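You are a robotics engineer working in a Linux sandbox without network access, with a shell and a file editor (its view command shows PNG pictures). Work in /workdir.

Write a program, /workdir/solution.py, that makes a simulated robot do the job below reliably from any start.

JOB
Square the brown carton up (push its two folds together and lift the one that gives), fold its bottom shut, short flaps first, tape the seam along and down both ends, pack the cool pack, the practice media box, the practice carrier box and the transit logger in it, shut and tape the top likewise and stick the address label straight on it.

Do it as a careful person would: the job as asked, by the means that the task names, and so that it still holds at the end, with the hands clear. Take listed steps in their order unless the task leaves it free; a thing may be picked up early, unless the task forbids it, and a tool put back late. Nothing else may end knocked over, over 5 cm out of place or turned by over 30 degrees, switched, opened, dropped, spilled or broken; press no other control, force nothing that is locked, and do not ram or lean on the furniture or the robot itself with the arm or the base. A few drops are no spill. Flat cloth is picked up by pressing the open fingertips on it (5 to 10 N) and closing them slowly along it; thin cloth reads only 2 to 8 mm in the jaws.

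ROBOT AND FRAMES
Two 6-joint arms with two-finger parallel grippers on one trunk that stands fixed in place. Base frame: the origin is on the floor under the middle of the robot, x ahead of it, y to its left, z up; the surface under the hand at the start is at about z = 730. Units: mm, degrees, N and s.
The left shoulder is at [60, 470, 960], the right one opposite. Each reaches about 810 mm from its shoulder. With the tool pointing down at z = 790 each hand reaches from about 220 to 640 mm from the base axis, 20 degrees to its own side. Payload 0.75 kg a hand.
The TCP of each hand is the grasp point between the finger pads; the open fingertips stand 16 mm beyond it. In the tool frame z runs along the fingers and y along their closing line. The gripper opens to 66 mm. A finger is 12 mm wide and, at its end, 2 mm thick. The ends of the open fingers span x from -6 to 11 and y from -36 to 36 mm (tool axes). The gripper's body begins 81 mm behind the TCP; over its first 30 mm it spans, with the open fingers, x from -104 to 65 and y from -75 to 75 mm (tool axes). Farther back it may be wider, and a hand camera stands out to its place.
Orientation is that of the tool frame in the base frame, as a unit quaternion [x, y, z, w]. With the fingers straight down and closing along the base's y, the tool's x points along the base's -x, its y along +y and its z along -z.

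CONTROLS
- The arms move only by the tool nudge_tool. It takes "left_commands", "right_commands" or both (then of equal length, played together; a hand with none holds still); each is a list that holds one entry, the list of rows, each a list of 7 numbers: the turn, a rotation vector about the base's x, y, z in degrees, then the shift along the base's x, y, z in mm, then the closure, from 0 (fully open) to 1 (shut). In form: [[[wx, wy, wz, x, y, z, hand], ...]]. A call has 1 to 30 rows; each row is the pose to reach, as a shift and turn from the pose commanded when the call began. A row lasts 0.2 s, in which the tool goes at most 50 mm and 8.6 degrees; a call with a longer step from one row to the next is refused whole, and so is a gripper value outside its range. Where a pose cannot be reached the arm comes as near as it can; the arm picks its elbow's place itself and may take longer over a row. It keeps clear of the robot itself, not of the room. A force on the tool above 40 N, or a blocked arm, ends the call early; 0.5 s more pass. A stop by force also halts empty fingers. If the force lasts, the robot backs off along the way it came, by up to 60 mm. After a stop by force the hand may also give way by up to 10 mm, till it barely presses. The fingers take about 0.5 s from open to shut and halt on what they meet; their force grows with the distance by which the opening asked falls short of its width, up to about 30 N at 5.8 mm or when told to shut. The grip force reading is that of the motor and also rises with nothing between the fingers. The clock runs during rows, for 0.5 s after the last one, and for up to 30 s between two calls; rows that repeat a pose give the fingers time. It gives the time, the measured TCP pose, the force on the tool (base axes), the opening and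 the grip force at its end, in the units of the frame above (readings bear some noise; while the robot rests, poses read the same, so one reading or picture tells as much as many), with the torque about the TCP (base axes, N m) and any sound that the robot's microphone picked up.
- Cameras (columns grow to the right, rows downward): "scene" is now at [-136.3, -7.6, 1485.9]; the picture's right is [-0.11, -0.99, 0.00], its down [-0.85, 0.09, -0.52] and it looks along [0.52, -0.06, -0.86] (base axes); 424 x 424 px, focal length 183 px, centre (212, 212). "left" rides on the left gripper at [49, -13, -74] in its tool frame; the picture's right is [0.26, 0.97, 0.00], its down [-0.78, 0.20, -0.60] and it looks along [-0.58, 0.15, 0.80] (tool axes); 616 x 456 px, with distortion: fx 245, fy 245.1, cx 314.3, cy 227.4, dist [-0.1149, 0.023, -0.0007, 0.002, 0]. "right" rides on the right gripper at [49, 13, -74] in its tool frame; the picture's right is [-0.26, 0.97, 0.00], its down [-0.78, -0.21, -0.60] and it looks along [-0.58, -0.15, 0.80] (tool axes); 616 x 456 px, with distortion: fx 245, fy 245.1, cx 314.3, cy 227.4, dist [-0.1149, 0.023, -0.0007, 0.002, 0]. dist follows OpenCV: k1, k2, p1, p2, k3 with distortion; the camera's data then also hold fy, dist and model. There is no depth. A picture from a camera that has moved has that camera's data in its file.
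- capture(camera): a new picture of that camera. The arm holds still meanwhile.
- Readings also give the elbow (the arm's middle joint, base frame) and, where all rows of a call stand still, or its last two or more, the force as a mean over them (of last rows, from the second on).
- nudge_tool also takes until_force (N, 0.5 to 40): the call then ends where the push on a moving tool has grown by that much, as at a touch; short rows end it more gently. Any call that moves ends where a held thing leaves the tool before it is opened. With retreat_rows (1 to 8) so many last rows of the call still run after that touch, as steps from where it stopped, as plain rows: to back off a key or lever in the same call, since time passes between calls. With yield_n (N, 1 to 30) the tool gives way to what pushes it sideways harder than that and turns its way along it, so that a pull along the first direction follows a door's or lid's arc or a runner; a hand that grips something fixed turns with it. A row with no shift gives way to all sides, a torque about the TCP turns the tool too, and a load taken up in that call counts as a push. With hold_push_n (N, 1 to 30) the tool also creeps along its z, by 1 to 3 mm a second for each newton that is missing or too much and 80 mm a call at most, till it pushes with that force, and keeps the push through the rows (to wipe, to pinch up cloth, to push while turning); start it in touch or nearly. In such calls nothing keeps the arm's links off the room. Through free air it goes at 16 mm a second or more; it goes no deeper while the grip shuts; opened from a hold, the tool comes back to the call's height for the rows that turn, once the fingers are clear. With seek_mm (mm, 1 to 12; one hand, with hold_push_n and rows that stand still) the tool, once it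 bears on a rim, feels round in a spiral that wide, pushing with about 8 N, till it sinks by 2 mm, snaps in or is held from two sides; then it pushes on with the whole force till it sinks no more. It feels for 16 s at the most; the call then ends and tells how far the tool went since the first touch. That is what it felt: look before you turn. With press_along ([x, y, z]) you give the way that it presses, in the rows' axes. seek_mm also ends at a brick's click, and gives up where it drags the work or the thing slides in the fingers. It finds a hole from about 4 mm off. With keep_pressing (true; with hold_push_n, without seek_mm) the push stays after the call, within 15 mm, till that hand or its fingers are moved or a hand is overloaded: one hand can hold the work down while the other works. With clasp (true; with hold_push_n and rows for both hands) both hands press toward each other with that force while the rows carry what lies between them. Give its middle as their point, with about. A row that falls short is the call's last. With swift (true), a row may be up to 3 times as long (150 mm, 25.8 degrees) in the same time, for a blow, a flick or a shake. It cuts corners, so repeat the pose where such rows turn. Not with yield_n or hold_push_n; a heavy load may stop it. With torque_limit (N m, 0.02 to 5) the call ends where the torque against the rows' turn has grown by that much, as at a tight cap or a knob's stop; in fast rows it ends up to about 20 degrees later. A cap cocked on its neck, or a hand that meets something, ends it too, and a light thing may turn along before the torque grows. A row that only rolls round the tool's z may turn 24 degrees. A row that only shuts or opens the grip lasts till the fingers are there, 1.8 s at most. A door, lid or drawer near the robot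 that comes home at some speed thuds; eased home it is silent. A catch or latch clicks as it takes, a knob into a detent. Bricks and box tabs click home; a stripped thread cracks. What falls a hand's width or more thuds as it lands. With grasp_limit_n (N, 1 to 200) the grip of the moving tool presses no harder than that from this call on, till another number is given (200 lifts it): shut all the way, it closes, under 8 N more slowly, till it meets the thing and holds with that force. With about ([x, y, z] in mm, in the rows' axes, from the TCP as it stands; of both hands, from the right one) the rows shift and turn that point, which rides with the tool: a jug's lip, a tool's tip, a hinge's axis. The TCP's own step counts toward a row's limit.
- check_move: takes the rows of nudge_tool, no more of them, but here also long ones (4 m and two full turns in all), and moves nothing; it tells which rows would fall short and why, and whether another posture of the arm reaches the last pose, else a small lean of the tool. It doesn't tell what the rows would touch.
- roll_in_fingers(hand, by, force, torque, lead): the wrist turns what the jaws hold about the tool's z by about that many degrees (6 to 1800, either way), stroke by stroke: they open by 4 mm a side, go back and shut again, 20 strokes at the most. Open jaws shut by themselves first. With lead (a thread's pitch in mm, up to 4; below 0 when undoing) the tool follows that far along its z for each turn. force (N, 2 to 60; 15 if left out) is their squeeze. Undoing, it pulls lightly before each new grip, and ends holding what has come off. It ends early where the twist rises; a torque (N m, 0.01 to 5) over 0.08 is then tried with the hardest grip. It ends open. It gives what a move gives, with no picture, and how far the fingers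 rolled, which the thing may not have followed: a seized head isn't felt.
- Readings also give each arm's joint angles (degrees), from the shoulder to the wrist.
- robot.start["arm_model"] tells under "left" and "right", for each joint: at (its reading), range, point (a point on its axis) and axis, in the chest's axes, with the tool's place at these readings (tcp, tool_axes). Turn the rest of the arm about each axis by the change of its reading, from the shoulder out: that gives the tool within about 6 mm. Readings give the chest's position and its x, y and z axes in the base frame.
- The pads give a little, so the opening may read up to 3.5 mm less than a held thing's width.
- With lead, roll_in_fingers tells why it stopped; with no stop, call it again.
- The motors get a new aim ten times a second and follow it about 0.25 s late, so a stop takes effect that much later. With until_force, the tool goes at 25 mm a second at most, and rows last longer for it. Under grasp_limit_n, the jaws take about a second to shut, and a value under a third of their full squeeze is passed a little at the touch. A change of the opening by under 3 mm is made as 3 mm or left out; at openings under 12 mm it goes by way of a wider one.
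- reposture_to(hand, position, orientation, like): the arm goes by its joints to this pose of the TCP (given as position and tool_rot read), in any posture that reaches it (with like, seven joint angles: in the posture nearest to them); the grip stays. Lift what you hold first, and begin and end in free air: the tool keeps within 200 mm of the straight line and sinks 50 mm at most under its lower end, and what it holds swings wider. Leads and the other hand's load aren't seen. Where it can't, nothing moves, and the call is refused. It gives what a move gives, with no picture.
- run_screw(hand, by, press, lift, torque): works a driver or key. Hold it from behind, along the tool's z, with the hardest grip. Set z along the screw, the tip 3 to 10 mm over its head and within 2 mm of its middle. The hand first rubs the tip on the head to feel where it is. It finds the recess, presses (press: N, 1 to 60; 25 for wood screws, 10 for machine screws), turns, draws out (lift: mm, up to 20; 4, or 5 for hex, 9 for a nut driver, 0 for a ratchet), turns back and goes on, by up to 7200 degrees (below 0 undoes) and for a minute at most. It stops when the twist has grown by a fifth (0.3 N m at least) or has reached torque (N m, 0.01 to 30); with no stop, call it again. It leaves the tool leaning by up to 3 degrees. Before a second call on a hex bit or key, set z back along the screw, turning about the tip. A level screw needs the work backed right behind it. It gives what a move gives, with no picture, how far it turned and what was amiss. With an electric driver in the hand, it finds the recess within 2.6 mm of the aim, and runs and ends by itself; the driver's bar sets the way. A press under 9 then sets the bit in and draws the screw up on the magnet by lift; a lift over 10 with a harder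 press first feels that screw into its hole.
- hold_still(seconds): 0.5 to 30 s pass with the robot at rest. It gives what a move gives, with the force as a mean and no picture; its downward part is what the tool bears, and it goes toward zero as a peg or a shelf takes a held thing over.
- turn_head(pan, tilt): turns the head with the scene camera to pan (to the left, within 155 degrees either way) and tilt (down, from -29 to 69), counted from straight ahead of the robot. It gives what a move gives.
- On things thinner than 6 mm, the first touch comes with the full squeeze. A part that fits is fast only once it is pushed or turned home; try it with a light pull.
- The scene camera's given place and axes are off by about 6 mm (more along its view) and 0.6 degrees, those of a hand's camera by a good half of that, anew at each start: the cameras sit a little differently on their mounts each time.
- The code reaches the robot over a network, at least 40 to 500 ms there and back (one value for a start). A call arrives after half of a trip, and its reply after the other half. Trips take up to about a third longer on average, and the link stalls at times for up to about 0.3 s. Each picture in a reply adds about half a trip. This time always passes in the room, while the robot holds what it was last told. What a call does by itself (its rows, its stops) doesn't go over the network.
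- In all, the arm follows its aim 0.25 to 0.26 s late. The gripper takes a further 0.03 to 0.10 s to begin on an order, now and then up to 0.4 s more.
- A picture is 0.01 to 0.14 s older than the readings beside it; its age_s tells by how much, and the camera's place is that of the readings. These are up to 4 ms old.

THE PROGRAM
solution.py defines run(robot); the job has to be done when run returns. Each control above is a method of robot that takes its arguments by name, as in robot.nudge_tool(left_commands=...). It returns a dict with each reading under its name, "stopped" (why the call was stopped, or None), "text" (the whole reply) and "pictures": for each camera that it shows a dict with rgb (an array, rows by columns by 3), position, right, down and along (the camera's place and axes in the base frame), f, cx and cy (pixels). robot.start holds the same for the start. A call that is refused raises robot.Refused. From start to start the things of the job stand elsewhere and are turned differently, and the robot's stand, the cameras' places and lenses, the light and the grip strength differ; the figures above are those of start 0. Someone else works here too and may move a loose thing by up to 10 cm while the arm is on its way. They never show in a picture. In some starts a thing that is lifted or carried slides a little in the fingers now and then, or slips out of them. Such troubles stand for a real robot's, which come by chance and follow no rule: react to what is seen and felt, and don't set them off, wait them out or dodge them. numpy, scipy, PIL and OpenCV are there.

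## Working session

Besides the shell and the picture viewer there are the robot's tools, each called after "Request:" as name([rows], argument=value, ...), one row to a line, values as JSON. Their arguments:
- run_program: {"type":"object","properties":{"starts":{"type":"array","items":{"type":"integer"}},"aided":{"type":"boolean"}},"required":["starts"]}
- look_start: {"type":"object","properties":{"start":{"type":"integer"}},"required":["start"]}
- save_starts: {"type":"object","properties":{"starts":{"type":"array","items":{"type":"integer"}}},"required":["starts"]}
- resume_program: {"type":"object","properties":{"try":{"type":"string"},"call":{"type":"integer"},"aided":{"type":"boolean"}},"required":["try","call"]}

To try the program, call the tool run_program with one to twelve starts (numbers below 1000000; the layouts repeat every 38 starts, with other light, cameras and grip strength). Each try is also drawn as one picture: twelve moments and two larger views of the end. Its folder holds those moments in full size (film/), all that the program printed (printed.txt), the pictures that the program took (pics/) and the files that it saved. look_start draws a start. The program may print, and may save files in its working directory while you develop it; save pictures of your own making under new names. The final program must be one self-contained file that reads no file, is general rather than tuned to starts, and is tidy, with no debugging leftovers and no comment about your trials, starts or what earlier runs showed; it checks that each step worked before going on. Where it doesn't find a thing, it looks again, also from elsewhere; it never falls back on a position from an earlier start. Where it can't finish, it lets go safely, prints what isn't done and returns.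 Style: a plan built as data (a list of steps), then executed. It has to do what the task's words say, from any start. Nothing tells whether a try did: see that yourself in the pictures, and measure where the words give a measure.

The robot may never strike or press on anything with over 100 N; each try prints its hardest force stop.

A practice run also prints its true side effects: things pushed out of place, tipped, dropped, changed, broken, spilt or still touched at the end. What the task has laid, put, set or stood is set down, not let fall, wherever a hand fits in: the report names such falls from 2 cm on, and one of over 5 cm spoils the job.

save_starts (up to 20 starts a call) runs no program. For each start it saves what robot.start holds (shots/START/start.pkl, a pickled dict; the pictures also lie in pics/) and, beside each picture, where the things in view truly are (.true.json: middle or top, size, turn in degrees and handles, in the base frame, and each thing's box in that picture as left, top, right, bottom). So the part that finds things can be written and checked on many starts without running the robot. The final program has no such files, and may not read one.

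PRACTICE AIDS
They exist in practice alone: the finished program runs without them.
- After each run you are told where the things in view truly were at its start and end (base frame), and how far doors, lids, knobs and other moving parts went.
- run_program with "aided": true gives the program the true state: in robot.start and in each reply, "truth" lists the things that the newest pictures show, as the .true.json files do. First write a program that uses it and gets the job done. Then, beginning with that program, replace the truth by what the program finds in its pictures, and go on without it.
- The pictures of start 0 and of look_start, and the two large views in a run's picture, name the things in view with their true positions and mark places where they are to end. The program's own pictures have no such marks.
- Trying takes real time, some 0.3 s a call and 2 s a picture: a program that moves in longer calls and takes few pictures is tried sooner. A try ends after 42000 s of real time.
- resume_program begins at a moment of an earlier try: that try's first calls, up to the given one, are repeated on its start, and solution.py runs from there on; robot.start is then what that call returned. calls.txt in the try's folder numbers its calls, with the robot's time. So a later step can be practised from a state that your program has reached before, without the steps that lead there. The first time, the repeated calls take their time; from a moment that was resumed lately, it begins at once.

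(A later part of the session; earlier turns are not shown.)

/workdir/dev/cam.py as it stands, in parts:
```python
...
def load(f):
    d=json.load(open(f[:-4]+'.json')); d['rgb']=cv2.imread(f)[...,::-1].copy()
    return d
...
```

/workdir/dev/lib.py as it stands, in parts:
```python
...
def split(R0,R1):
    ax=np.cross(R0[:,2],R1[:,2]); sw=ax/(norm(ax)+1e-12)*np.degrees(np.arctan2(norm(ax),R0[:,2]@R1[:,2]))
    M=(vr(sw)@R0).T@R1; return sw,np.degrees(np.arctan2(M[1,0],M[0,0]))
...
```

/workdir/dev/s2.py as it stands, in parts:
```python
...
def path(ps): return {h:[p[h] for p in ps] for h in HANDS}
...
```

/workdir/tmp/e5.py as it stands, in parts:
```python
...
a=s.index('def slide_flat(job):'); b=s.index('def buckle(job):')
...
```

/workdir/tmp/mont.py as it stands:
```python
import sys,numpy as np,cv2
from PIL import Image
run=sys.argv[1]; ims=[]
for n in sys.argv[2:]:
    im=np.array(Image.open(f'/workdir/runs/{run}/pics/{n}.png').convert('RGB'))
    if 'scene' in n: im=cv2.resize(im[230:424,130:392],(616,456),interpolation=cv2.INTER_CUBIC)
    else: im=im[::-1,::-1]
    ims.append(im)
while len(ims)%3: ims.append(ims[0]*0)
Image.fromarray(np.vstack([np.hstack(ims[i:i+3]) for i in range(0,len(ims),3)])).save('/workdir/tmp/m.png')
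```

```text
truly, at the start (base frame, mm): brown carton middle [344.0, 5.0, 732.0], turned -74.0 degrees; cool pack middle [331.0, 243.0, 742.0], turned 36.0 degrees; brown carton inside top [301.0, -8.0, 808.0], turned -74.0 degrees; practice media box middle [375.0, 427.0, 749.0], turned 167.0 degrees; practice carrier box middle [465.0, 217.0, 743.0], turned 173.0 degrees; transit logger middle [586.0, 330.0, 739.0], turned -126.0 degrees; address label middle [384.0, -530.0, 806.0], turned -83.0 degrees; brown carton back bottom flap middle [301.0, -164.0, 741.0], turned to 0.0 degrees (shut 90.0, open 0.0); brown carton front bottom flap middle [259.0, -20.0, 732.0], turned to 0.0 degrees (shut 90.0, open 0.0); brown carton left bottom flap middle [253.0, 15.0, 738.0], turned to 0.0 degrees (shut 90.0, open 0.0); brown carton back wall middle [386.0, -139.0, 741.0], turned to 178.0 degrees (shut 90.0, open 0.0); brown carton left wall middle [334.0, 39.0, 738.0], turned to 2.0 degrees (shut 90.0, open 0.0); brown carton back top flap middle [472.0, -114.0, 741.0], turned to 0.0 degrees (shut 90.0, open 0.0); brown carton left top flap middle [416.0, 63.0, 738.0], turned to 0.0 degrees (shut 90.0, open 0.0); brown carton front top flap middle [429.0, 30.0, 732.0], turned to 0.0 degrees (shut 90.0, open 0.0); blue tape gun middle [426.0, -329.0, 759.0], turned 20.0 degrees
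truly, at the end (base frame, mm): brown carton middle [503.0, -78.0, 782.0], turned -65.0 degrees; address label middle [421.0, -112.0, 835.0], turned 25.0 degrees; label feeder middle [410.0, -527.0, 767.0], turned -83.0 degrees; blue tape gun middle [432.0, -330.0, 759.0], turned 19.0 degrees; brown carton right top flap middle [464.0, -178.0, 829.0], turned to 90.0 degrees (shut 90.0, open 0.0); brown carton right wall middle [480.0, -212.0, 782.0], turned to 89.8 degrees (shut 90.0, open 0.0); brown carton back top flap middle [398.0, -127.0, 833.0], turned to 90.3 degrees (shut 90.0, open 0.0); brown carton back wall middle [364.0, -143.0, 782.0], turned to 90.2 degrees (shut 90.0, open 0.0); brown carton front top flap middle [468.0, -94.0, 833.0], turned to 90.3 degrees (shut 90.0, open 0.0); brown carton left wall middle [386.0, -9.0, 782.0], turned to 89.8 degrees (shut 90.0, open 0.0); brown carton left top flap middle [402.0, -44.0, 829.0], turned to 90.0 degrees (shut 90.0, open 0.0)
truly, parts that move: brown carton back bottom flap turns from 90 (shut) to 0 (open) degrees: 0 at the start, 0 to 90.3 on the way, 90 at the end; brown carton front bottom flap turns from 90 (shut) to 0 (open) degrees: 0 at the start, 0 to 90.3 on the way, 90 at the end; brown carton left bottom flap turns from 90 (shut) to 0 (open) degrees: 0 at the start, 0 to 108.6 on the way, 89.7 at the end; brown carton back wall turns from 90 (shut) to 0 (open) degrees: 178 at the start, 45 to 178 on the way, 90.2 at the end; brown carton left wall turns from 90 (shut) to 0 (open) degrees: 2 at the start, 2 to 135 on the way, 89.8 at the end; brown carton back top flap turns from 90 (shut) to 0 (open) degrees: 0 at the start, -31.6 to 90.3 on the way, 90.3 at the end; brown carton left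 top flap turns from 90 (shut) to 0 (open) degrees: 0 at the start, 0 to 113.1 on the way, 90 at the end; brown carton front top flap turns from 90 (shut) to 0 (open) degrees: 0 at the start, -39.9 to 90.3 on the way, 90.3 at the end
Done.

start 382: the program ran to its end; ended at 1165 s after 683 calls; force stops 0; side effects: none; picture: runs/135_start382/film.png
truly, at the start (base frame, mm): brown carton middle [466.0, -104.0, 732.0], turned -77.0 degrees; cool pack middle [318.0, 231.0, 742.0], turned -24.0 degrees; brown carton inside top [422.0, -114.0, 808.0], turned -77.0 degrees; practice media box middle [299.0, 386.0, 749.0], turned -38.0 degrees; practice carrier box middle [470.0, 138.0, 743.0], turned -60.0 degrees; transit logger middle [577.0, 158.0, 739.0], turned -137.0 degrees; address label middle [409.0, -614.0, 806.0], turned -103.0 degrees; brown carton back bottom flap middle [413.0, -270.0, 741.0], turned to 0.0 degrees (shut 90.0, open 0.0); brown carton front bottom flap middle [379.0, -124.0, 732.0], turned to 0.0 degrees (shut 90.0, open 0.0); brown carton left bottom flap middle [375.0, -89.0, 738.0], turned to 0.0 degrees (shut 90.0, open 0.0); brown carton back wall middle [500.0, -250.0, 741.0], turned to 178.0 degrees (shut 90.0, open 0.0); brown carton left wall middle [458.0, -70.0, 738.0], turned to 2.0 degrees (shut 90.0, open 0.0); brown carton back top flap middle [586.0, -230.0, 741.0], turned to 0.0 degrees (shut 90.0, open 0.0); brown carton front top flap middle [552.0, -84.0, 732.0], turned to 0.0 degrees (shut 90.0, open 0.0); brown carton left top flap middle [541.0, -51.0, 738.0], turned to 0.0 degrees (shut 90.0, open 0.0); blue tape gun middle [446.0, -441.0, 759.0], turned -7.0 degrees
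truly, at the end (base frame, mm): brown carton middle [495.0, -89.0, 782.0], turned -69.0 degrees; address label middle [412.0, -129.0, 835.0], turned 24.0 degrees; blue tape gun middle [450.0, -443.0, 759.0], turned -8.0 degrees; label feeder middle [434.0, -620.0, 767.0], turned -103.0 degrees; brown carton right top flap middle [450.0, -188.0, 829.0], turned to 89.9 degrees (shut 90.0, open 0.0); brown carton right wall middle [465.0, -224.0, 782.0], turned to 87.8 degrees (shut 90.0, open 0.0); brown carton back top flap middle [389.0, -136.0, 833.0], turned to 90.3 degrees (shut 90.0, open 0.0); brown carton back wall middle [354.0, -150.0, 782.0], turned to 92.2 degrees (shut 90.0, open 0.0); brown carton right bottom flap middle [450.0, -188.0, 735.0], turned to 89.7 degrees (shut 90.0, open 0.0); brown carton front top flap middle [459.0, -103.0, 833.0], turned to 90.2 degrees (shut 90.0, open 0.0); brown carton left wall middle [383.0, -15.0, 782.0], turned to 87.8 degrees (shut 90.0, open 0.0); brown carton left top flap middle [399.0, -50.0, 829.0], turned to 89.9 degrees (shut 90.0, open 0.0)
truly, parts that move: brown carton back bottom flap turns from 90 (shut) to 0 (open) degrees: 0 at the start, 0 to 90.3 on the way, 90 at the end; brown carton front bottom flap turns from 90 (shut) to 0 (open) degrees: 0 at the start, 0 to 90.3 on the way, 90 at the end; brown carton left bottom flap turns from 90 (shut) to 0 (open) degrees: 0 at the start, 0 to 109 on the way, 89.7 at the end; brown carton back wall turns from 90 (shut) to 0 (open) degrees: 178 at the start, 45 to 178 on the way, 92.2 at the end; brown carton left wall turns from 90 (shut) to 0 (open) degrees: 2 at the start, 2 to 135 on the way, 87.8 at the end; brown carton back top flap turns from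 90 (shut) to 0 (open) degrees: 0 at the start, -29.8 to 90.3 on the way, 90.3 at the end; brown carton front top flap turns from 90 (shut) to 0 (open) degrees: 0 at the start, -42.5 to 90.3 on the way, 90.2 at the end; brown carton left top flap turns from 90 (shut) to 0 (open) degrees: 0 at the start, -0.5 to 117.1 on the way, 89.9 at the end
Done.

start 383: the program ran to its end; ended at 1020 s after 697 calls; force stops 0; side effects: none; picture: runs/135_start383/film.png
truly, at the start (base frame, mm): brown carton middle [420.0, -15.0, 732.0], turned -90.0 degrees; cool pack middle [367.0, 174.0, 742.0], turned 162.0 degrees; brown carton inside top [375.0, -15.0, 808.0], turned -90.0 degrees; practice media box middle [363.0, 392.0, 749.0], turned -106.0 degrees; practice carrier box middle [549.0, 256.0, 743.0], turned -108.0 degrees; transit logger middle [432.0, 276.0, 739.0], turned 107.0 degrees; address label middle [375.0, -535.0, 806.0], turned -90.0 degrees; brown carton back bottom flap middle [331.0, -165.0, 741.0], turned to 0.0 degrees (shut 90.0, open 0.0); brown carton back wall middle [420.0, -165.0, 741.0], turned to 178.0 degrees (shut 90.0, open 0.0); brown carton front bottom flap middle [331.0, -15.0, 732.0], turned to 0.0 degrees (shut 90.0, open 0.0); brown carton left bottom flap middle [335.0, 20.0, 738.0], turned to 0.0 degrees (shut 90.0, open 0.0); brown carton left wall middle [420.0, 20.0, 738.0], turned to 2.0 degrees (shut 90.0, open 0.0); brown carton back top flap middle [509.0, -165.0, 741.0], turned to 0.0 degrees (shut 90.0, open 0.0); brown carton left top flap middle [505.0, 20.0, 738.0], turned to 0.0 degrees (shut 90.0, open 0.0); brown carton front top flap middle [509.0, -15.0, 732.0], turned to 0.0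 degrees (shut 90.0, open 0.0); blue tape gun middle [444.0, -391.0, 759.0], turned 10.0 degrees
truly, at the end (base frame, mm): brown carton middle [493.0, -83.0, 782.0], turned -66.0 degrees; address label middle [413.0, -123.0, 835.0], turned 24.0 degrees; label feeder middle [401.0, -536.0, 767.0], turned -89.0 degrees; blue tape gun middle [449.0, -391.0, 759.0], turned 10.0 degrees; brown carton right top flap middle [453.0, -181.0, 829.0], turned to 90.0 degrees (shut 90.0, open 0.0); brown carton right wall middle [468.0, -216.0, 782.0], turned to 89.7 degrees (shut 90.0, open 0.0); brown carton back top flap middle [388.0, -130.0, 833.0], turned to 90.3 degrees (shut 90.0, open 0.0); brown carton back wall middle [353.0, -146.0, 782.0], turned to 90.3 degrees (shut 90.0, open 0.0); brown carton front top flap middle [458.0, -98.0, 833.0], turned to 90.2 degrees (shut 90.0, open 0.0); brown carton left wall middle [378.0, -12.0, 782.0], turned to 89.7 degrees (shut 90.0, open 0.0); brown carton left top flap middle [393.0, -47.0, 829.0], turned to 90.0 degrees (shut 90.0, open 0.0)
truly, parts that move: brown carton back bottom flap turns from 90 (shut) to 0 (open) degrees: 0 at the start, -0.1 to 90.3 on the way, 90 at the end; brown carton back wall turns from 90 (shut) to 0 (open) degrees: 178 at the start, 45 to 178 on the way, 90.3 at the end; brown carton front bottom flap turns from 90 (shut) to 0 (open) degrees: 0 at the start, 0 to 90.3 on the way, 90 at the end; brown carton left bottom flap turns from 90 (shut) to 0 (open) degrees: 0 at the start, 0 to 108.3 on the way, 89.7 at the end; brown carton left wall turns from 90 (shut) to 0 (open) degrees: 2 at the start, 2 to 135 on the way, 89.7 at the end; brown carton back top flap turns from 90 (shut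) to 0 (open) degrees: 0 at the start, -29.4 to 90.3 on the way, 90.3 at the end; brown carton left top flap turns from 90 (shut) to 0 (open) degrees: 0 at the start, 0 to 109.5 on the way, 90 at the end; brown carton front top flap turns from 90 (shut) to 0 (open) degrees: 0 at the start, -43 to 90.3 on the way, 90.2 at the end
Done.

start 384: the program ran to its end; ended at 1094 s after 740 calls; force stops 0; side effects: none; picture: runs/135_start384/film.png
truly, at the start (base frame, mm): brown carton middle [361.0, -67.0, 732.0], turned -65.0 degrees; cool pack middle [531.0, 209.0, 742.0], turned 166.0 degrees; brown carton inside top [320.0, -85.0, 808.0], turned -65.0 degrees; practice media box middle [310.0, 238.0, 749.0], turned -97.0 degrees; practice carrier box middle [313.0, 119.0, 743.0], turned -5.0 degrees; transit logger middle [442.0, 319.0, 739.0], turned 2.0 degrees; address label middle [398.0, -625.0, 806.0], turned -56.0 degrees; brown carton back wall middle [423.0, -203.0, 741.0], turned to 178.0 degrees (shut 90.0, open 0.0); brown carton back bottom flap middle [343.0, -240.0, 741.0], turned to 0.0 degrees (shut 90.0, open 0.0); brown carton left wall middle [346.0, -35.0, 738.0], turned to 2.0 degrees (shut 90.0, open 0.0); brown carton left top flap middle [423.0, 1.0, 738.0], turned to 0.0 degrees (shut 90.0, open 0.0); brown carton back top flap middle [504.0, -166.0, 741.0], turned to 0.0 degrees (shut 90.0, open 0.0); brown carton front bottom flap middle [280.0, -104.0, 732.0], turned to 0.0 degrees (shut 90.0, open 0.0); brown carton left bottom flap middle [269.0, -70.0, 738.0], turned to 0.0 degrees (shut 90.0, open 0.0); brown carton front top flap middle [442.0, -30.0, 732.0], turned to 0.0 degrees (shut 90.0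, open 0.0); blue tape gun middle [455.0, -434.0, 759.0], turned 0.0 degrees
truly, at the end (base frame, mm): brown carton middle [489.0, -73.0, 782.0], turned -67.0 degrees; address label middle [408.0, -114.0, 835.0], turned 25.0 degrees; blue tape gun middle [461.0, -438.0, 759.0], turned 0.0 degrees; label feeder middle [420.0, -610.0, 767.0], turned -56.0 degrees; brown carton right top flap middle [447.0, -174.0, 829.0], turned to 90.0 degrees (shut 90.0, open 0.0); brown carton right wall middle [463.0, -209.0, 782.0], turned to 87.5 degrees (shut 90.0, open 0.0); brown carton back top flap middle [385.0, -124.0, 833.0], turned to 90.3 degrees (shut 90.0, open 0.0); brown carton back wall middle [350.0, -139.0, 782.0], turned to 92.5 degrees (shut 90.0, open 0.0); brown carton front top flap middle [454.0, -88.0, 833.0], turned to 90.2 degrees (shut 90.0, open 0.0); brown carton left wall middle [376.0, -3.0, 782.0], turned to 87.5 degrees (shut 90.0, open 0.0); brown carton left top flap middle [392.0, -38.0, 829.0], turned to 90.0 degrees (shut 90.0, open 0.0)
truly, parts that move: brown carton back wall turns from 90 (shut) to 0 (open) degrees: 178 at the start, 45 to 178 on the way, 92.5 at the end; brown carton back bottom flap turns from 90 (shut) to 0 (open) degrees: 0 at the start, 0 to 90.3 on the way, 90 at the end; brown carton left wall turns from 90 (shut) to 0 (open) degrees: 2 at the start, 2 to 135 on the way, 87.5 at the end; brown carton left top flap turns from 90 (shut) to 0 (open) degrees: 0 at the start, 0 to 109.7 on the way, 90 at the end; brown carton back top flap turns from 90 (shut) to 0 (open) degrees: 0 at the start, -29 to 90.3 on the way, 90.3 at the end; brown carton front bottom flap turns from 90 (shut) to 0 (open) degrees: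 0 at the start, 0 to 90.3 on the way, 90 at the end; brown carton left bottom flap turns from 90 (shut) to 0 (open) degrees: 0 at the start, 0 to 109.4 on the way, 89.7 at the end; brown carton front top flap turns from 90 (shut) to 0 (open) degrees: 0 at the start, -39.2 to 90.3 on the way, 90.2 at the end
Done.

start 385: the program ran to its end; ended at 1218 s after 824 calls; force stops 0; side effects: none; picture: runs/135_start385/film.png
truly, at the start (base frame, mm): brown carton middle [395.0, 20.0, 732.0], turned -128.0 degrees; cool pack middle [336.0, 263.0, 742.0], turned 77.0 degrees; brown carton inside top [360.0, 47.0, 808.0], turned -128.0 degrees; practice media box middle [299.0, 378.0, 749.0], turned -179.0 degrees; practice carrier box middle [446.0, 400.0, 743.0], turned 143.0 degrees; transit logger middle [549.0, 200.0, 739.0], turned 53.0 degrees; address label middle [340.0, -515.0, 806.0], turned -71.0 degrees; brown carton back wall middle [304.0, -99.0, 741.0], turned to 178.0 degrees (shut 90.0, open 0.0); brown carton back top flap middle [374.0, -153.0, 741.0], turned to 0.0 degrees (shut 90.0, open 0.0); brown carton back bottom flap middle [233.0, -45.0, 741.0], turned to 0.0 degrees (shut 90.0, open 0.0); brown carton front top flap middle [466.0, -35.0, 732.0], turned to 0.0 degrees (shut 90.0, open 0.0); brown carton left wall middle [417.0, 47.0, 738.0], turned to 2.0 degrees (shut 90.0, open 0.0); brown carton left top flap middle [484.0, -4.0, 738.0], turned to 0.0 degrees (shut 90.0, open 0.0); brown carton front bottom flap middle [325.0, 74.0, 732.0], turned to 0.0 degrees (shut 90.0, open 0.0); brown carton left bottom flap middle [349.0, 99.0, 738.0], turned to 0.0 degrees (shut 90.0, open 0.0); blue tape gun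 middle [441.0, -334.0, 759.0], turned 3.0 degrees
truly, at the end (base frame, mm): brown carton middle [492.0, -82.0, 782.0], turned -69.0 degrees; address label middle [397.0, -103.0, 835.0], turned 21.0 degrees; label feeder middle [365.0, -506.0, 767.0], turned -71.0 degrees; blue tape gun middle [448.0, -340.0, 759.0], turned 3.0 degrees; brown carton right top flap middle [447.0, -180.0, 829.0], turned to 89.9 degrees (shut 90.0, open 0.0); brown carton right wall middle [461.0, -215.0, 782.0], turned to 88.9 degrees (shut 90.0, open 0.0); brown carton back top flap middle [385.0, -126.0, 833.0], turned to 90.2 degrees (shut 90.0, open 0.0); brown carton back wall middle [350.0, -139.0, 782.0], turned to 91.1 degrees (shut 90.0, open 0.0); brown carton front top flap middle [457.0, -96.0, 833.0], turned to 90.2 degrees (shut 90.0, open 0.0); brown carton left wall middle [381.0, -6.0, 782.0], turned to 88.9 degrees (shut 90.0, open 0.0); brown carton left top flap middle [395.0, -42.0, 829.0], turned to 89.9 degrees (shut 90.0, open 0.0)
truly, parts that move: brown carton back wall turns from 90 (shut) to 0 (open) degrees: 178 at the start, 45 to 178 on the way, 91.1 at the end; brown carton back top flap turns from 90 (shut) to 0 (open) degrees: 0 at the start, -30.8 to 90.3 on the way, 90.2 at the end; brown carton back bottom flap turns from 90 (shut) to 0 (open) degrees: 0 at the start, 0 to 90.3 on the way, 90 at the end; brown carton front top flap turns from 90 (shut) to 0 (open) degrees: 0 at the start, -35.5 to 90.3 on the way, 90.2 at the end; brown carton left wall turns from 90 (shut) to 0 (open) degrees: 2 at the start, 2 to 135 on the way, 88.9 at the end; brown carton left top flap turns from 90 (shut) to 0 (open) degrees: 0 at the start, 0 to 109.1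 on the way, 89.9 at the end; brown carton front bottom flap turns from 90 (shut) to 0 (open) degrees: 0 at the start, 0 to 90.3 on the way, 90 at the end; brown carton left bottom flap turns from 90 (shut) to 0 (open) degrees: 0 at the start, 0 to 108.2 on the way, 89.7 at the end
tape the bottom: no tape comes off the gun
Done.

start 386: the program ran to its end; ended at 1454 s after 829 calls; force stops 0; side effects: none; picture: runs/135_start386/film.png
truly, at the start (base frame, mm): brown carton middle [354.0, -45.0, 732.0], turned -70.0 degrees; cool pack middle [340.0, 164.0, 742.0], turned -5.0 degrees; brown carton inside top [312.0, -60.0, 808.0], turned -70.0 degrees; practice media box middle [370.0, 318.0, 749.0], turned -1.0 degrees; practice carrier box middle [467.0, 161.0, 743.0], turned -95.0 degrees; transit logger middle [532.0, 330.0, 739.0], turned 173.0 degrees; address label middle [289.0, -543.0, 806.0], turned -96.0 degrees; brown carton back bottom flap middle [322.0, -216.0, 741.0], turned to 0.0 degrees (shut 90.0, open 0.0); brown carton back wall middle [405.0, -186.0, 741.0], turned to 178.0 degrees (shut 90.0, open 0.0); brown carton front bottom flap middle [270.0, -75.0, 732.0], turned to 0.0 degrees (shut 90.0, open 0.0); brown carton left bottom flap middle [262.0, -41.0, 738.0], turned to 0.0 degrees (shut 90.0, open 0.0); brown carton left wall middle [342.0, -12.0, 738.0], turned to 2.0 degrees (shut 90.0, open 0.0); brown carton left top flap middle [422.0, 17.0, 738.0], turned to 0.0 degrees (shut 90.0, open 0.0); brown carton back top flap middle [489.0, -155.0, 741.0], turned to 0.0 degrees (shut 90.0, open 0.0); brown carton front top flap middle [437.0, -15.0, 732.0], turned to 0.0 degrees (shut 90.0, open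 0.0); blue tape gun middle [440.0, -366.0, 759.0], turned 8.0 degrees
truly, at the end (base frame, mm): brown carton middle [503.0, -97.0, 782.0], turned -68.0 degrees; address label middle [425.0, -132.0, 835.0], turned 19.0 degrees; label feeder middle [314.0, -546.0, 767.0], turned -96.0 degrees; blue tape gun middle [447.0, -369.0, 759.0], turned 7.0 degrees; brown carton right top flap middle [459.0, -193.0, 829.0], turned to 89.9 degrees (shut 90.0, open 0.0); brown carton right wall middle [472.0, -229.0, 782.0], turned to 90.1 degrees (shut 90.0, open 0.0); brown carton back top flap middle [395.0, -139.0, 833.0], turned to 90.2 degrees (shut 90.0, open 0.0); brown carton back wall middle [360.0, -153.0, 782.0], turned to 89.9 degrees (shut 90.0, open 0.0); brown carton front top flap middle [468.0, -111.0, 833.0], turned to 90.2 degrees (shut 90.0, open 0.0); brown carton left wall middle [390.0, -21.0, 782.0], turned to 90.1 degrees (shut 90.0, open 0.0); brown carton left top flap middle [404.0, -56.0, 829.0], turned to 89.9 degrees (shut 90.0, open 0.0)
truly, parts that move: brown carton back bottom flap turns from 90 (shut) to 0 (open) degrees: 0 at the start, 0 to 90.3 on the way, 90 at the end; brown carton back wall turns from 90 (shut) to 0 (open) degrees: 178 at the start, 45 to 178 on the way, 89.9 at the end; brown carton front bottom flap turns from 90 (shut) to 0 (open) degrees: 0 at the start, 0 to 90.3 on the way, 90 at the end; brown carton left bottom flap turns from 90 (shut) to 0 (open) degrees: 0 at the start, 0 to 108.9 on the way, 89.7 at the end; brown carton left wall turns from 90 (shut) to 0 (open) degrees: 2 at the start, 2 to 135 on the way, 90.1 at the end; brown carton left top flap turns from 90 (shut) to 0 (open) degrees: 0 at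 the start, 0 to 108.8 on the way, 89.9 at the end; brown carton back top flap turns from 90 (shut) to 0 (open) degrees: 0 at the start, -30.3 to 90.3 on the way, 90.2 at the end; brown carton front top flap turns from 90 (shut) to 0 (open) degrees: 0 at the start, -41.2 to 90.3 on the way, 90.2 at the end
tape the top: the tape gun has slipped
Done.
```

```bash
cd /workdir; cat src/f_job.py
```

```text
# ---------------------------------------------------------------- what is known, and keeping it up to date

LEAFLET_ZONE = Block(ROOM, (665, -420, 0), (999, 330, 275))
CALIBRATION_POSTURES = (((55, 10, 60, 5, 80, 45), (50, -10, 60, -20, 85, 95)),
                        ((50, -10, 125, -40, 45, -20), (60, -5, 140, -95, 70, 45)),
                        ((35, 5, 70, 0, 65, -10), (55, 0, 130, -65, 60, 60)),
                        ((15, -20, 125, 45, 35, -10), (40, 15, 70, -20, 45, 55)),
                        ((-10, -20, 110, 70, 80, 15), (10, -15, 80, 0, 70, 25)),
                        ((-5, 5, 60, 55, 105, 20), (10, -25, 120, 55, 70, 20)))
LOOKOUTS = {"left": (((330, 380, 1080), (430, 280, 740)), ((400, 290, 1100), (470, 110, 740)), ((380, 520, 1060), (400, 450, 740))),
            "right": (((330, -470, 1080), (420, -440, 760)), ((400, -380, 1100), (450, -260, 740)), ((360, -620, 1060), (380, -580, 780)))}


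class Job:
    """The robot, and where the things are."""

    def __init__(self, robot):
        self.rig = Rig(robot)
        self.places = {}
        self.box = None
        self.held = {}  # for each arm that holds something, how to put it down again
        self.moved_aside = set()
        self.attempt = 0
        self.slant = 26.5  # at which the end walls of the half opened carton are thought to stand
        self.taped = False  # whether tape holds the upper flaps shut
        self.items = dict(ITEMS)  # as they lie now
        self.fallen = None  # what has slipped out of the fingers and has yet to be found
        self.floors = [7, 7]  # how high the right and the left half of the carton are filled
        self.flat_spot = self.folding_spot = self.table_edge = self.gun_home = self.gun = None

    def obstacles(self, but=None):
        blocks = [block for thing, place in self.places.items() if thing is not but for block in thing.blocks(place)]
        return [LEAFLET_ZONE, *blocks] + ([self.box.block()] if self.box else [])

    def release(self, arm):
        """Note that a hand is empty again. Gives what it held."""
        arm.load, arm.carried = NO_LOAD
        return self.held.pop(arm)[0]

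    def travel(self, station, **pace):
        self.rig.travel(station, self.obstacles(), **pace)

    def park(self, *arms, lookout=0):
        poses = {arm: camera_at(arm, *np.array(LOOKOUTS[arm.name][lookout]), Y * arm.side) for arm in arms}
        self.travel({arm: pose.gripping(SHUT if arm in self.held else OPEN) for arm, pose in poses.items()})

    def find(self, thing, *arms, retreat=()):
        """Look for a thing from where the hands are and, if need be, from elsewhere."""
        for lookout in (None, 1, 2, 0):
            if lookout == 1:
                self.rig.move(*retreat, speed=20)
            if lookout is not None:
                self.park(*arms, lookout=lookout)
            views = self.rig.look("scene", *arms)
            if self.box and isinstance(thing, Item):
                blot_out(self.box.middle.world(outline(self.box.faces() * 1.1).reshape(-1, 3)), views)
            place = locate(thing, views, self.places.get(thing))
            if place:
                self.places[thing] = place
                return place
        raise Trouble(f"the {thing.name} is not to be seen")

    def look_around(self, arm):
        views = []
        for lookout in (1, 2, 0):
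            self.park(arm, lookout=lookout)
            views += self.rig.look("scene", arm)
        return views

    def see_box(self, **steps):
        box, agreement = self.box.fitted(self.rig.look("scene", *(arm for arm in self.rig.arms if arm not in self.held)), **steps)
        if agreement < 0.78:
            raise Trouble("the carton does not stand as it should")
        self.box = box
        return box

    def approach(self, thing, *stations, within=2.0, **steps):
        """Go up to a thing (None is the opened carton) by way of stations, each a function of the thing's place.

        The thing is looked at from each station. If it has been moved, the hands go back and begin anew.
        """
        for leeway in range(0, 15, 3):
            trail = []
            for station in stations:
                before = self.places[thing] if thing else self.box
                poses = station(before)
                if trail:
                    self.rig.move(poses, speed=20 if len(trail) == 1 else 10)
                else:
                    self.travel(poses, speed=30 if self.held else 42)
                now = self.find(thing, *poses, retreat=trail[::-1]) if thing else self.see_box(**steps)
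                there = all(norm(arm.goal.p - pose.p) < 20 for arm, pose in poses.items())
                if not there or Place(*now[:3]).distance(Place(*before[:3])) > (12 if trail else 25) + leeway:
                    break
                if trail:
                    if any(arm.miss() > 12 for arm in poses):
                        raise Trouble("something is in the hands' way")
                    self.rig.settle(*poses, within=within, tries=2)
                trail.append(poses)
            else:
                return now
            if there:
                self.rig.move(*trail[::-1], speed=20)
        raise Trouble("things keep moving")


def survey(job):
    rig = job.rig
    views = rig.look(*rig.arms)
    for postures in CALIBRATION_POSTURES:
        rig.travel({arm: arm.pose(vec(*q), OPEN) for arm, q in zip(rig.arms, postures)}, [])
        views += rig.look(*rig.arms)
    half_view = bearing(200, rig.robot.start["pictures"]["scene"]["f"])
    rig.read(rig.robot.turn_head(pan=-5, tilt=float(71 - half_view)))  # the lens resolves best near its edge
    job.park(*rig.arms)
    views += rig.look("scene", *rig.arms)
    if calibrate(list(rig.cameras.values()), views) > 0.6:
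        raise Trouble("the cameras do not agree")
    for arm in rig.arms:
        arm.read(rig.reply)
        arm.start_afresh(OPEN)
    for view in views[-3:]:
        view.camera.white = table_colour(view)
    for thing, arm in [(FLAT, rig.left), (GUN, rig.right), (LABEL, rig.right), *((item, rig.left) for item in ITEMS.values())]:
        job.places[thing] = locate(thing, [view for view in views[-3:] if view.camera.arm in (arm, None)]) or job.find(thing, arm)
    choose_spots(job)


def choose_spots(job):
    job.gun_home = job.places[GUN]
    roll = job.gun_home.world(GUN_HUB)
    job.flat_spot = Place(390, max(roll[1] + 363, -45), 0)
    job.folding_spot = Place(365, max(job.flat_spot.y - 25, -40), 3)
    job.table_edge = max(job.places[item].y + item.width / 2 for item in ITEMS.values()) + 35


# ---------------------------------------------------------------- handling the things to pack

Grasp = namedtuple("Grasp", "turn lean offset")  # about the vertical, about the closing line, and along the item


def hand_on(item, place, grasp, roll=0.0):
    R = rot_y(roll) @ rot_x(-grasp.lean) @ rot_z(-90) @ DOWN
    point = (-FINGER * R[0, 2], grasp.offset, min(max(item.height, 22), 32))
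    return place._replace(yaw=place.yaw + grasp.turn).pose(point, R, grip=closure(item.width + 18))


def easiest(job, item, choices):
    """Of pairs of place and grasp, the one that leaves the left hand most room: that room, the pair, the hand's pose."""
    arm, blocks, rated = job.rig.left, job.obstacles(but=item), []
    for (place, grasp), roll in itertools.product(choices, (0, 12, -12)):
        pose = hand_on(item, place, grasp, roll)
        points = hand_points(pose.grip) @ pose.R.T + pose.p
        reach = min(min(arm.margin(q), q[4] - 14) for q in (arm.joints(pose), arm.joints(pose.shifted(Z * 75)))) - 3
        room = min(8, reach, STAND_PLATE.gap(points) - 28, *(block.gap(points) + 3 for block in blocks))
        rated.append((room - 0.3 * abs(roll) - 0.05 * abs(grasp.lean) + 0.01 * reach, room, place, grasp, pose))
    return max(rated, key=lambda entry: entry[0])[1:]


def draw_apart(job, item, grasps):
    """If no finger would get between an item and its neighbour, draw it away with the fingertips on its top."""
    rig, arm = job.rig, job.rig.left
    for other in [other for other in job.items.values() if other in job.places and other is not item]:
        with contextlib.suppress(Trouble):
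            job.find(other, arm)
    start, blocks = job.find(item, arm), job.obstacles(but=item)

    def room(place):
        flanks = place.world(skin((-30, -item.width / 2, 5), (30, item.width / 2, 5)))
        return min(16, *(min(block.gap(flanks), block.gap(footprint(item, place)) + 12) for block in blocks))

    def hand(place, lift=0.0, force=ZERO):
        pose = easiest(job, item, [(start, grasp) for grasp in grasps])[3]
        return {arm: place.tip(Z * (item.height + lift), place.R.T @ pose.R, force, closure(20))}

    shifts = [way * vec(*cos_sin(angle), 0) for way in (18, 28) for angle in range(0, 360, 30)]
    shift, end = max(((shift, Place(*start.world(shift)[:2], start.yaw)) for shift in shifts), key=lambda pair: room(pair[1]))
    if room(start) < min(9, room(end) - 4):
        job.travel(hand(start, 60))
        rig.move(hand(start, 15), speed=15)
        rig.move(hand(start, force=Z * -3), hand(end, force=unit(shift) - Z * 3), speed=5)
        rig.move(hand(end, 60), speed=15)
        job.places[item] = end


def pick(job, item, grasps):
    """Take an item off the table with the left hand. Gives the grasp used."""
    rig, arm = job.rig, job.rig.left
    first = grasp = None

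    def above(place):
        nonlocal first, grasp
        _, first, grasp, pose = easiest(job, item, [(place, choice) for choice in grasps])
        return {arm: pose.shifted(Z * 75)}

    def lower(by):
        return lambda place: {arm: easiest(job, item, [(place.aligned(first), grasp)])[3].shifted(Z * by)}

    if job.attempt:
        draw_apart(job, item, grasps)
    place = job.approach(item, above, lower(32), lower(0))
    pose = arm.goal
    rig.move({arm: pose.gripping(SHUT)}, hold=4, grasp_limit_n=10)
    check_hold(arm, item)
    del job.places[item]
    job.held[arm] = item, place, pose
    arm.carried = (place.world(corners(*item.bulk[0])) - pose.p) @ pose.R
    arm.load = (1.0, ZERO)
    rig.move({arm: arm.goal.shifted(Z * 75)}, speed=15)
    check_hold(arm, item)
    return grasp


def check_hold(arm, item):
    if not -6 < arm.gap - item.width < 4:
        raise Trouble(f"the {item.name} is not squarely in the fingers")


def set_down(job, arm, place, pose):
    """Lower what the hand holds onto its place from just above the pose, let go and rise."""
    rig = job.rig
    rig.move({arm: pose.shifted(Z * 14).gripping(SHUT)}, speed=14)
    if arm.now.p[2] < arm.goal.p[2] + 12:  # or else it already rests on something
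        rig.settle(arm, tries=2)
        with contextlib.suppress(Overload):
            rig.move({arm: pose.gripping(SHUT)}, speed=5)
    job.places[job.release(arm)] = place
    rig.move({arm: arm.goal.gripping(pose.grip)}, hold=2, grasp_limit_n=200)
    rig.move({arm: pose.shifted(Z * 75)}, speed=18)


def footprint(item, place):
    return place.world(skin(*item.bulk[0], pitch=25))


def move_aside(job, item, keep_clear):
    """Put an item on a free and handy part of the table."""
    others = job.obstacles(but=item)

    def room(place):
        points = footprint(item, place)
        gaps = [min(block.gap(points) for block in others) - 18, min(block.gap(points) for block in keep_clear),
                job.table_edge - points[:, 1].max(), points[:, 0].min() - 270]
        return min(*gaps, 20) + 0.1 * min(gaps[0], 40) - 0.01 * abs(place.x - 420)

    spots = itertools.product(range(310, 571, 20), range(230, int(job.table_edge), 15), (0, 45, 90, 135))
    spots = sorted(itertools.starmap(Place, spots), key=room)[-4:]
    grasp = pick(job, item, [Grasp(turn, lean, 0) for turn in (90, -90) for lean in (0, 15, -15, 30, -30)])
    _, spot, _, pose = easiest(job, item, [(spot._replace(yaw=spot.yaw + turn), grasp) for spot in spots for turn in (0, 180)])
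    job.travel({job.rig.left: pose.shifted(Z * 65).gripping(SHUT)}, speed=30)
    check_hold(job.rig.left, item)
    set_down(job, job.rig.left, spot, pose)
    job.moved_aside.add(item)


def working_room(job):
    """Where the carton and the left hand need to be."""
    y = job.flat_spot.y
    return [Block(ROOM, (0, -300, -50), (540, max(y + 175, 200), 300)), Block(ROOM, (0, -300, 28), (500, y + 310, 300)),
            Block(ROOM, (305, -300, 16), (420, job.folding_spot.y + 275, 300))]


def clear_room(job):
    keep_clear = working_room(job) + [Block(place, (-135, -258, -50), (135, 120, 99)) for place in sliding_way(job)[1:]]
    for item in sorted(job.items.values(), key=lambda item: -item.height):
        depth = -min(block.gap(footprint(item, job.places[item])) for block in keep_clear)
        if depth > (25 if item in job.moved_aside else 4):
            move_aside(job, item, keep_clear)


def find_fallen_item(job):
    """See where an item that has slipped out of the fingers has come to rest, and on which face."""
    item, job.fallen = job.fallen, None
    views, upright = job.look_around(job.rig.left), ITEMS[item.name]
    place = job.places.pop(item)
    for block in job.obstacles():
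        blot_out(block.place.world(skin(block.low, block.high, 60)), views)
    found = {shape: locate(shape, views, place) for shape in (upright, *upright.tumbled())}
    likelihoods = {shape: shape.likelihood(spot, views) if spot else 0 for shape, spot in found.items()}
    if max(likelihoods.values()) > 800:
        job.items[item.name] = item = max(found, key=likelihoods.get)
        place = found[item]
    elif job.box and job.box.holds(place, -60):
        place = job.box.middle
    job.places[item] = place


def pack(job, kind, y, lean, offset):
    """Put an item into the carton, at y along it."""
    item = job.items[kind.name]
    if not job.box.holds(job.places[item], 22):
        put_in(job, item, y, job.floors[y > 0], lean, offset)
    else:  # it may lie anywhere in there
        job.floors[y < 0] += 14
    job.floors[y > 0] += item.height
    del job.places[item]


def put_in(job, item, y, floor, lean, offset):
    rig, arm = job.rig, job.rig.left
    grasps = [Grasp(turn, lean, offset) for turn in (90, -90)]
    if easiest(job, item, [(job.places[item], grasp) for grasp in grasps])[0] < 0:
        move_aside(job, item, working_room(job)[:1])
    pick(job, item, grasps)

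    def berth(box):
        return Place(*box.middle.world((0, y, 0))[:2], box.yaw, floor)

    def inside(box, lift=0.0, tip=0.0):
        pose = hand_on(item, berth(box), Grasp(0, lean + tip, offset))
        return pose.shifted(Z * lift).gripping(SHUT) if lift else pose

    over = 222 - floor
    box = job.approach(None, lambda box: {arm: inside(box, over, 12)}, near=8, far=8)
    check_hold(arm, item)
    rig.move({arm: inside(box, over - 45, 4)}, speed=20)
    rig.settle(arm)
    rig.move({arm: inside(box, 60)}, speed=20)
    pose = inside(box)
    set_down(job, arm, berth(box), pose)
    rig.move({arm: inside(box, over - 45, 4).gripping(pose.grip)}, {arm: inside(box, over, 12).gripping(pose.grip)})
```

```bash
cd /workdir && cat runs/135_start380/printed.txt; ls runs/135_start380/film; grep -n -v "capture\|nudge_tool$\|check_move" runs/135_start380/calls.txt | head; python3 - <<'E'
import glob,json,os,numpy as np
for f in sorted(glob.glob('runs/135_start380/pics/*left.json'),key=lambda p:int(os.path.basename(p).split('_')[0])):
    n=int(os.path.basename(f).split('_')[0])
    if 370<n<500: a=json.load(open(f)); print(n,np.round(a['position']).astype(int),end='; ')
E
```

```text
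pack the practice media box: stopped in row 11 (left hand): the held thing left the tool
Done.
00_0s.png
01_163s.png
02_377s.png
03_557s.png
04_641s.png
05_690s.png
06_785s.png
07_840s.png
08_858s.png
09_1007s.png
10_1056s.png
11_1125s.png
21:21 25.7 s turn_head
388:388 622.2 s hold_still
375 [339 263 945]; 379 [507 225 900]; 382 [508 235 855]; 385 [508 237 824]; 405 [604 484 878]; 408 [604 484 833]; 411 [606 482 802]; 426 [ 406  280 1099]; 429 [ 391  516 1062]; 432 [ 337  374 1082]; 434 [ 337  374 1082]; 438 [335 273 946]; 442 [327 424 902]; 445 [324 424 858]; 448 [323 423 825]; 465 [589 420 870]; 468 [587 420 828]; 471 [586 420 794]; 490 [339 264 962]; 494 [340 222 942]; 
```

```bash
cd /workdir && sed -n 350,425p runs/135_start380/calls.txt | awk '{printf "%s:%s:%s ",$1,$2,substr($4,1,3)}'; echo; ls runs/135_start380/pics | sort -n | grep png | awk -F_ '$1>395 && $1<495' | tr '\n' ' '; python3 tmp/mont.py 135_start380 411_left 425_scene 426_left 432_left 486_scene 490_left 2>&1 | tail -1; grep -n "class Item" -B3 -A48 src/e_see.py; grep -n "def locate" -A32 src/e_see.py; grep -n "def holds" -A6 src/e_see.py; grep -n "def blot_out" -A10 src/e_see.py
```

```text
350:559.3:nud 351:559.5:cap 352:559.8:cap 353:561.6:nud 354:561.8:cap 355:562.0:cap 356:565.0:nud 357:566.7:nud 358:573.5:nud 359:574.8:nud 360:575.0:cap 361:575.2:cap 362:576.7:nud 363:577.6:nud 364:579.5:nud 365:581.0:nud 366:582.0:nud 367:582.9:nud 368:584.2:nud 369:585.5:nud 370:587.2:nud 371:589.1:nud 372:595.9:nud 373:598.6:nud 374:598.8:cap 375:599.0:cap 376:600.8:nud 377:601.0:cap 378:601.3:cap 379:603.4:nud 380:603.6:cap 381:603.9:cap 382:605.3:nud 383:606.3:nud 384:608.6:nud 385:610.3:nud 386:617.1:nud 387:621.1:nud 388:622.2:hol 389:623.7:nud 390:625.2:nud 391:627.3:nud 392:633.5:nud 393:635.4:nud 394:635.6:cap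 395:635.9:cap 396:638.5:nud 397:638.7:cap 398:639.0:cap 399:641.0:nud 400:641.2:cap 401:641.5:cap 402:643.1:cap 403:643.4:cap 404:643.7:cap 405:650.0:nud 406:650.2:cap 407:650.5:cap 408:650.8:cap 409:655.1:nud 410:655.3:cap 411:655.6:cap 412:657.3:nud 413:657.5:cap 414:657.8:cap 415:659.8:nud 416:659.9:cap 417:660.2:cap 418:661.5:nud 419:664.5:nud 420:666.1:nud 421:671.5:nud 422:671.7:cap 423:672.0:cap 424:673.6:nud 425:674.5:nud 
404_scene.png 405_left.png 407_scene.png 408_left.png 410_scene.png 411_left.png 425_scene.png 426_left.png 428_scene.png 429_left.png 431_scene.png 432_left.png 433_scene.png 434_left.png 435_right.png 437_scene.png 438_left.png 439_right.png 441_scene.png 442_left.png 444_scene.png 445_left.png 447_scene.png 448_left.png 453_scene.png 454_right.png 464_scene.png 465_left.png 467_scene.png 468_left.png 470_scene.png 471_left.png 477_scene.png 478_right.png 489_scene.png 490_left.png 491_right.png 493_scene.png 494_left.png FileNotFoundError: [Errno 2] No such file or directory: '/workdir/runs/135_start380/pics/486_scene.png'
265-        return ways[bool(contra > pro + 0.4)]
266-
267-
268:class Item(Thing):
269-    """A thing to pack: a block of one tint, or with a printed white top that has a stripe along one side."""
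270-
271-    likeness, utmost_yaw = 0.36, np.inf
272-
273-    def __init__(self, name, length, width, height, tint, stripe=None):
274-        self.length, self.width, self.height, self.tint = length, width, height, tint
275-        x, y = length / 2, width / 2
276-        parts = [Part(tint, 1, cuboid(1 - x, x - 1, 1 - y, y - 1, 0, height - 1))]
277-        if stripe:
278-            parts = [Part(stripe, 0.7, rectangle(2 - x, x - 2, 0.54 * y, y - 2, height), due=0.45),
279-                     Part(tint, 0.5, np.vstack([parts[0].faces[::2], rectangle(2 - x, x - 2, 2 - y, 0.54 * y, height)]), 1),
280-                     Part("print", 0.3, rectangle(-0.7 * x, 0.7 * x, -0.6 * y, 0.3 * y, height))]
281-        super().__init__(name, parts, [((-x, -y, 0), (x, y, height))], (-60, 680), range(0, 360 if stripe else 180, 12))
282-
283-    def tumbled(self):
284-        """What it looks like upside down, and on its side."""
285-        return [Item(self.name, self.length, *section, self.tint) for section in itertools.permutations((self.width, self.height))]
286-
287-
288-COOL_PACK = Item("cool pack", 100, 54, 24, "blue")
289-MEDIA_BOX = Item("practice media box", 90, 54, 38, "pale green", "green")
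290-CARRIER_BOX = Item("practice carrier box", 100, 40, 26, "pale orange", "orange")
291-LOGGER = Item("transit logger", 68, 40, 18, "yellow")
292-ITEMS = {item.name: item for item in (COOL_PACK, MEDIA_BOX, CARRIER_BOX, LOGGER)}
293-GUN_HUB = 126, 26.5, 55
294-GUN = Thing("tape gun", [Part("shiny blue", 1, disc(*GUN_HUB, 36), due=0.3), Part("blue", 1, cuboid(-59, 64, -9, 9, 16, 43))],
295-            [((-62, -11, 0), (70, 11, 45)), ((70, -28, 0), (178, 80, 58)), ((178, -56, 0), (244, 25, 56))],
296-            (-720, -100), range(-56, 57, 8))
297-LABEL = Thing("address label",
298-              [Part("blue", 2, rectangle(41, 57, -38, 38, 76), due=0.7), Part("print", 0.5, rectangle(-48, -30, -24, 24, 76), due=0.7),
299-               Part("light", 0.5, np.vstack([rectangle(-25, 41, -38, 38, 76), rectangle(-25, 82, 38, 58, 76),
300-                                             rectangle(-25, 82, -58, -38, 76), rectangle(60, 82, -38, 38, 76)]), 3)],
301-              [((-34, -60, 0), (85, 60, 75))], (-860, -300), range(-60, 61, 10))
302-FLAT = FlatCarton("flat carton",
303-                  [Part("brown", 1, np.vstack([cuboid(-124, 124, -257, -38, 3, 11), cuboid(-122, 122, -38, 108, 2, 7)]))],
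304-                  [((-125, -258, 0), (125, 110, 13))], (-520, 420), range(-90, 90, 6))
305-
306-HALF_WIDTH, HALF_LENGTH, HALF_HEIGHT, FLAP = 78.5, 113.5, 50.75, 74.0
307-FLAPS = "near", "far", "left", "right"
308-ON_FLAPS, ON_BOTTOM = 126.0, 52.5  # height of the carton's middle
309-
310-
311-class Box(namedtuple("Box", "x y yaw z pitch shear near far left right skirt brown", defaults=(1.0,))):
312-    """The opened carton: its middle, its turn about its own y, its upper flaps' folds, its lower half's length, its share of brown."""
313-
314-    @property
315-    def middle(self):
316-        return Place(*self[:4])
190:def locate(thing, views, last=None):
191-    """The place of a thing that lies on the table, or None. Where it was last seen has the benefit of the doubt."""
192-    def rated(guess, pull=0.0, credit=1.0):
193-        (x, y, yaw), agreement = fit(thing.model, guess, (5, 5, 5), views, pull, size=170)
194-        if last and np.hypot(x - last.x, y - last.y) > 150:
195-            credit = 0.8
196-        return credit * agreement * in_reach(x, y) * (abs(yaw) < thing.utmost_yaw), Place(x, y, yaw)
197-
198-    fits = [rated(guess) for guess in search(thing, views)] + ([rated(last[:3], 12, 1.15)] if last else [])
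199-    if isinstance(thing, Item):
200-        lookalikes = (90, 0), (180, 0), (180, 0.75 * thing.width)  # across, the other way round, and that about its stripe
201-        fits += [rated((*place.world(Y * aside)[:2], place.yaw + turn))
202-                 for place in filter(None, (max(fits)[1], last)) for turn, aside in lookalikes]
203-    agreement, place = max(fits)
204-    stayed = last and place.distance(last) < 10
205-    return thing.way_round(place, views, last) if agreement > thing.likeness * (0.7 if stayed else 1) else None
206-
207-
208-# ---------------------------------------------------------------- what the things look like
209-
210-def rectangle(x0, x1, y0, y1, z):
211-    return np.array([[(x0, y0, z), (x1, y0, z), (x1, y1, z), (x0, y1, z)]], float)
212-
213-
214-def cuboid(x0, x1, y0, y1, z0, z1):
215-    low, high = rectangle(x0, x1, y0, y1, z0)[0], rectangle(x0, x1, y0, y1, z1)[0]
216-    return np.array([high, *([low[k - 1], low[k], high[k], high[k - 1]] for k in range(4))])
217-
218-
219-def disc(x, y, z, radius):
220-    c, s = cos_sin(np.arange(0, 360, 22.5))
221-    return np.column_stack([x + radius * c, y + radius * s, np.full(len(c), z)])[None]
222-
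346:    def holds(self, place, margin=0.0):
347-        x, y, _ = abs(self.middle.local(place.world(ZERO)))
348-        return x < HALF_WIDTH - margin and y < HALF_LENGTH - margin
349-
350-    def or_else(self, other, views):
351-        """Whichever of two guesses the views bear out better."""
352-        windows = [Window(view, Part("brown", 1, self.middle.world(self.faces())), 80, 260) for view in views]
152:def blot_out(points, views):
153-    """Blacken the region that the points span, so that what is there is not taken for something else."""
154-    for view in views:
155-        ahead = points[(points - view.p) @ view.R[:, 2] > 30]
156-        if len(ahead):
157-            view.rgb = cv2.fillConvexPoly(view.rgb.copy(), cv2.convexHull(view.project(ahead).astype(np.int32)), (0, 0, 0))
158-
159-
160-def in_reach(x, y):
161-    return (210 < x) & (x < np.where(y > 340, 750, 675))
162-
```

```bash
cd /workdir && grep -l "left the tool\|not squarely" runs/1[0-3]*/printed.txt | while read f; do echo $(basename $(dirname $f)) $(grep -h "left the tool\|not squarely" $f | cut -c1-75 | tr '\n' '|'); done | tail -40
```

```text
100_start15 open the flat carton: stopped in row 5 (left hand): the held thing left the|pack the transit logger: stopped in row 4 (left hand): the held thing left |
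101_start4 open the flat carton: stopped in row 5 (left hand): the held thing left the|
101_start7 open the flat carton: stopped in row 5 (left hand): the held thing left the|
101_start9 open the flat carton: stopped in row 5 (left hand): the held thing left the|
102_start9 open the flat carton: stopped in row 5 (left hand): the held thing left the|
103_start14 open the flat carton: stopped in row 5 (left hand): the held thing left the|
103_start16 tape the bottom: stopped in row 14 (right hand): the held thing left the to|
105_start39 open the flat carton: stopped in row 5 (left hand): the held thing left the|
107_start80 pack the practice carrier box: stopped in row 12 (left hand): the held thin|
107_start88 tape the bottom: stopped in row 29 (right hand): the held thing left the to|
109_start78 tape the top: stopped in row 12 (right hand): the held thing left the tool|
113_start167 pack the practice media box: the practice media box is not squarely in the |pack the practice media box: the practice media box is not squarely in the |
114_start152 pack the transit logger: stopped in row 5 (left hand): the held thing left |
114_start154 pack the cool pack: stopped in row 5 (left hand): the held thing left the t|
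115_start119 open the flat carton: stopped in row 5 (left hand): the held thing left the|
115_start122 open the flat carton: stopped in row 5 (left hand): the held thing left the|
117_start122 pack the transit logger: stopped in row 5 (left hand): the held thing left |
117_start190 pack the practice media box: stopped in row 5 (left hand): the held thing l|pack the transit logger: stopped in row 6 (left hand): the held thing left |
117_start199 pack the practice media box: stopped in row 7 (left hand): the held thing l|
117_start201 open the flat carton: stopped in row 5 (left hand): the held thing left the|
117_start207 pack the practice media box: stopped in row 5 (left hand): the held thing l|
121_start231 pack the practice carrier box: stopped in row 5 (left hand): the held thing|
121_start235 pack the transit logger: stopped in row 5 (left hand): the held thing left |
121_start247 pack the practice media box: stopped in row 5 (left hand): the held thing l|
122_start20 pack the transit logger: stopped in row 5 (left hand): the held thing left |
125_start266 pack the cool pack: stopped in row 5 (left hand): the held thing left the t|
126_start28 open the flat carton: stopped in row 5 (left hand): the held thing left the|
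126_start31 open the flat carton: stopped in row 8 (left hand): the held thing left the|
131_start305 pack the cool pack: stopped in row 5 (left hand): the held thing left the t|
132_start320 pack the practice carrier box: stopped in row 5 (left hand): the held thing|
132_start347 pack the transit logger: stopped in row 7 (left hand): the held thing left |
133_start359 pack the transit logger: stopped in row 5 (left hand): the held thing left |
135_start377 open the flat carton: stopped in row 5 (left hand): the held thing left the|
135_start380 pack the practice media box: stopped in row 11 (left hand): the held thing |
```

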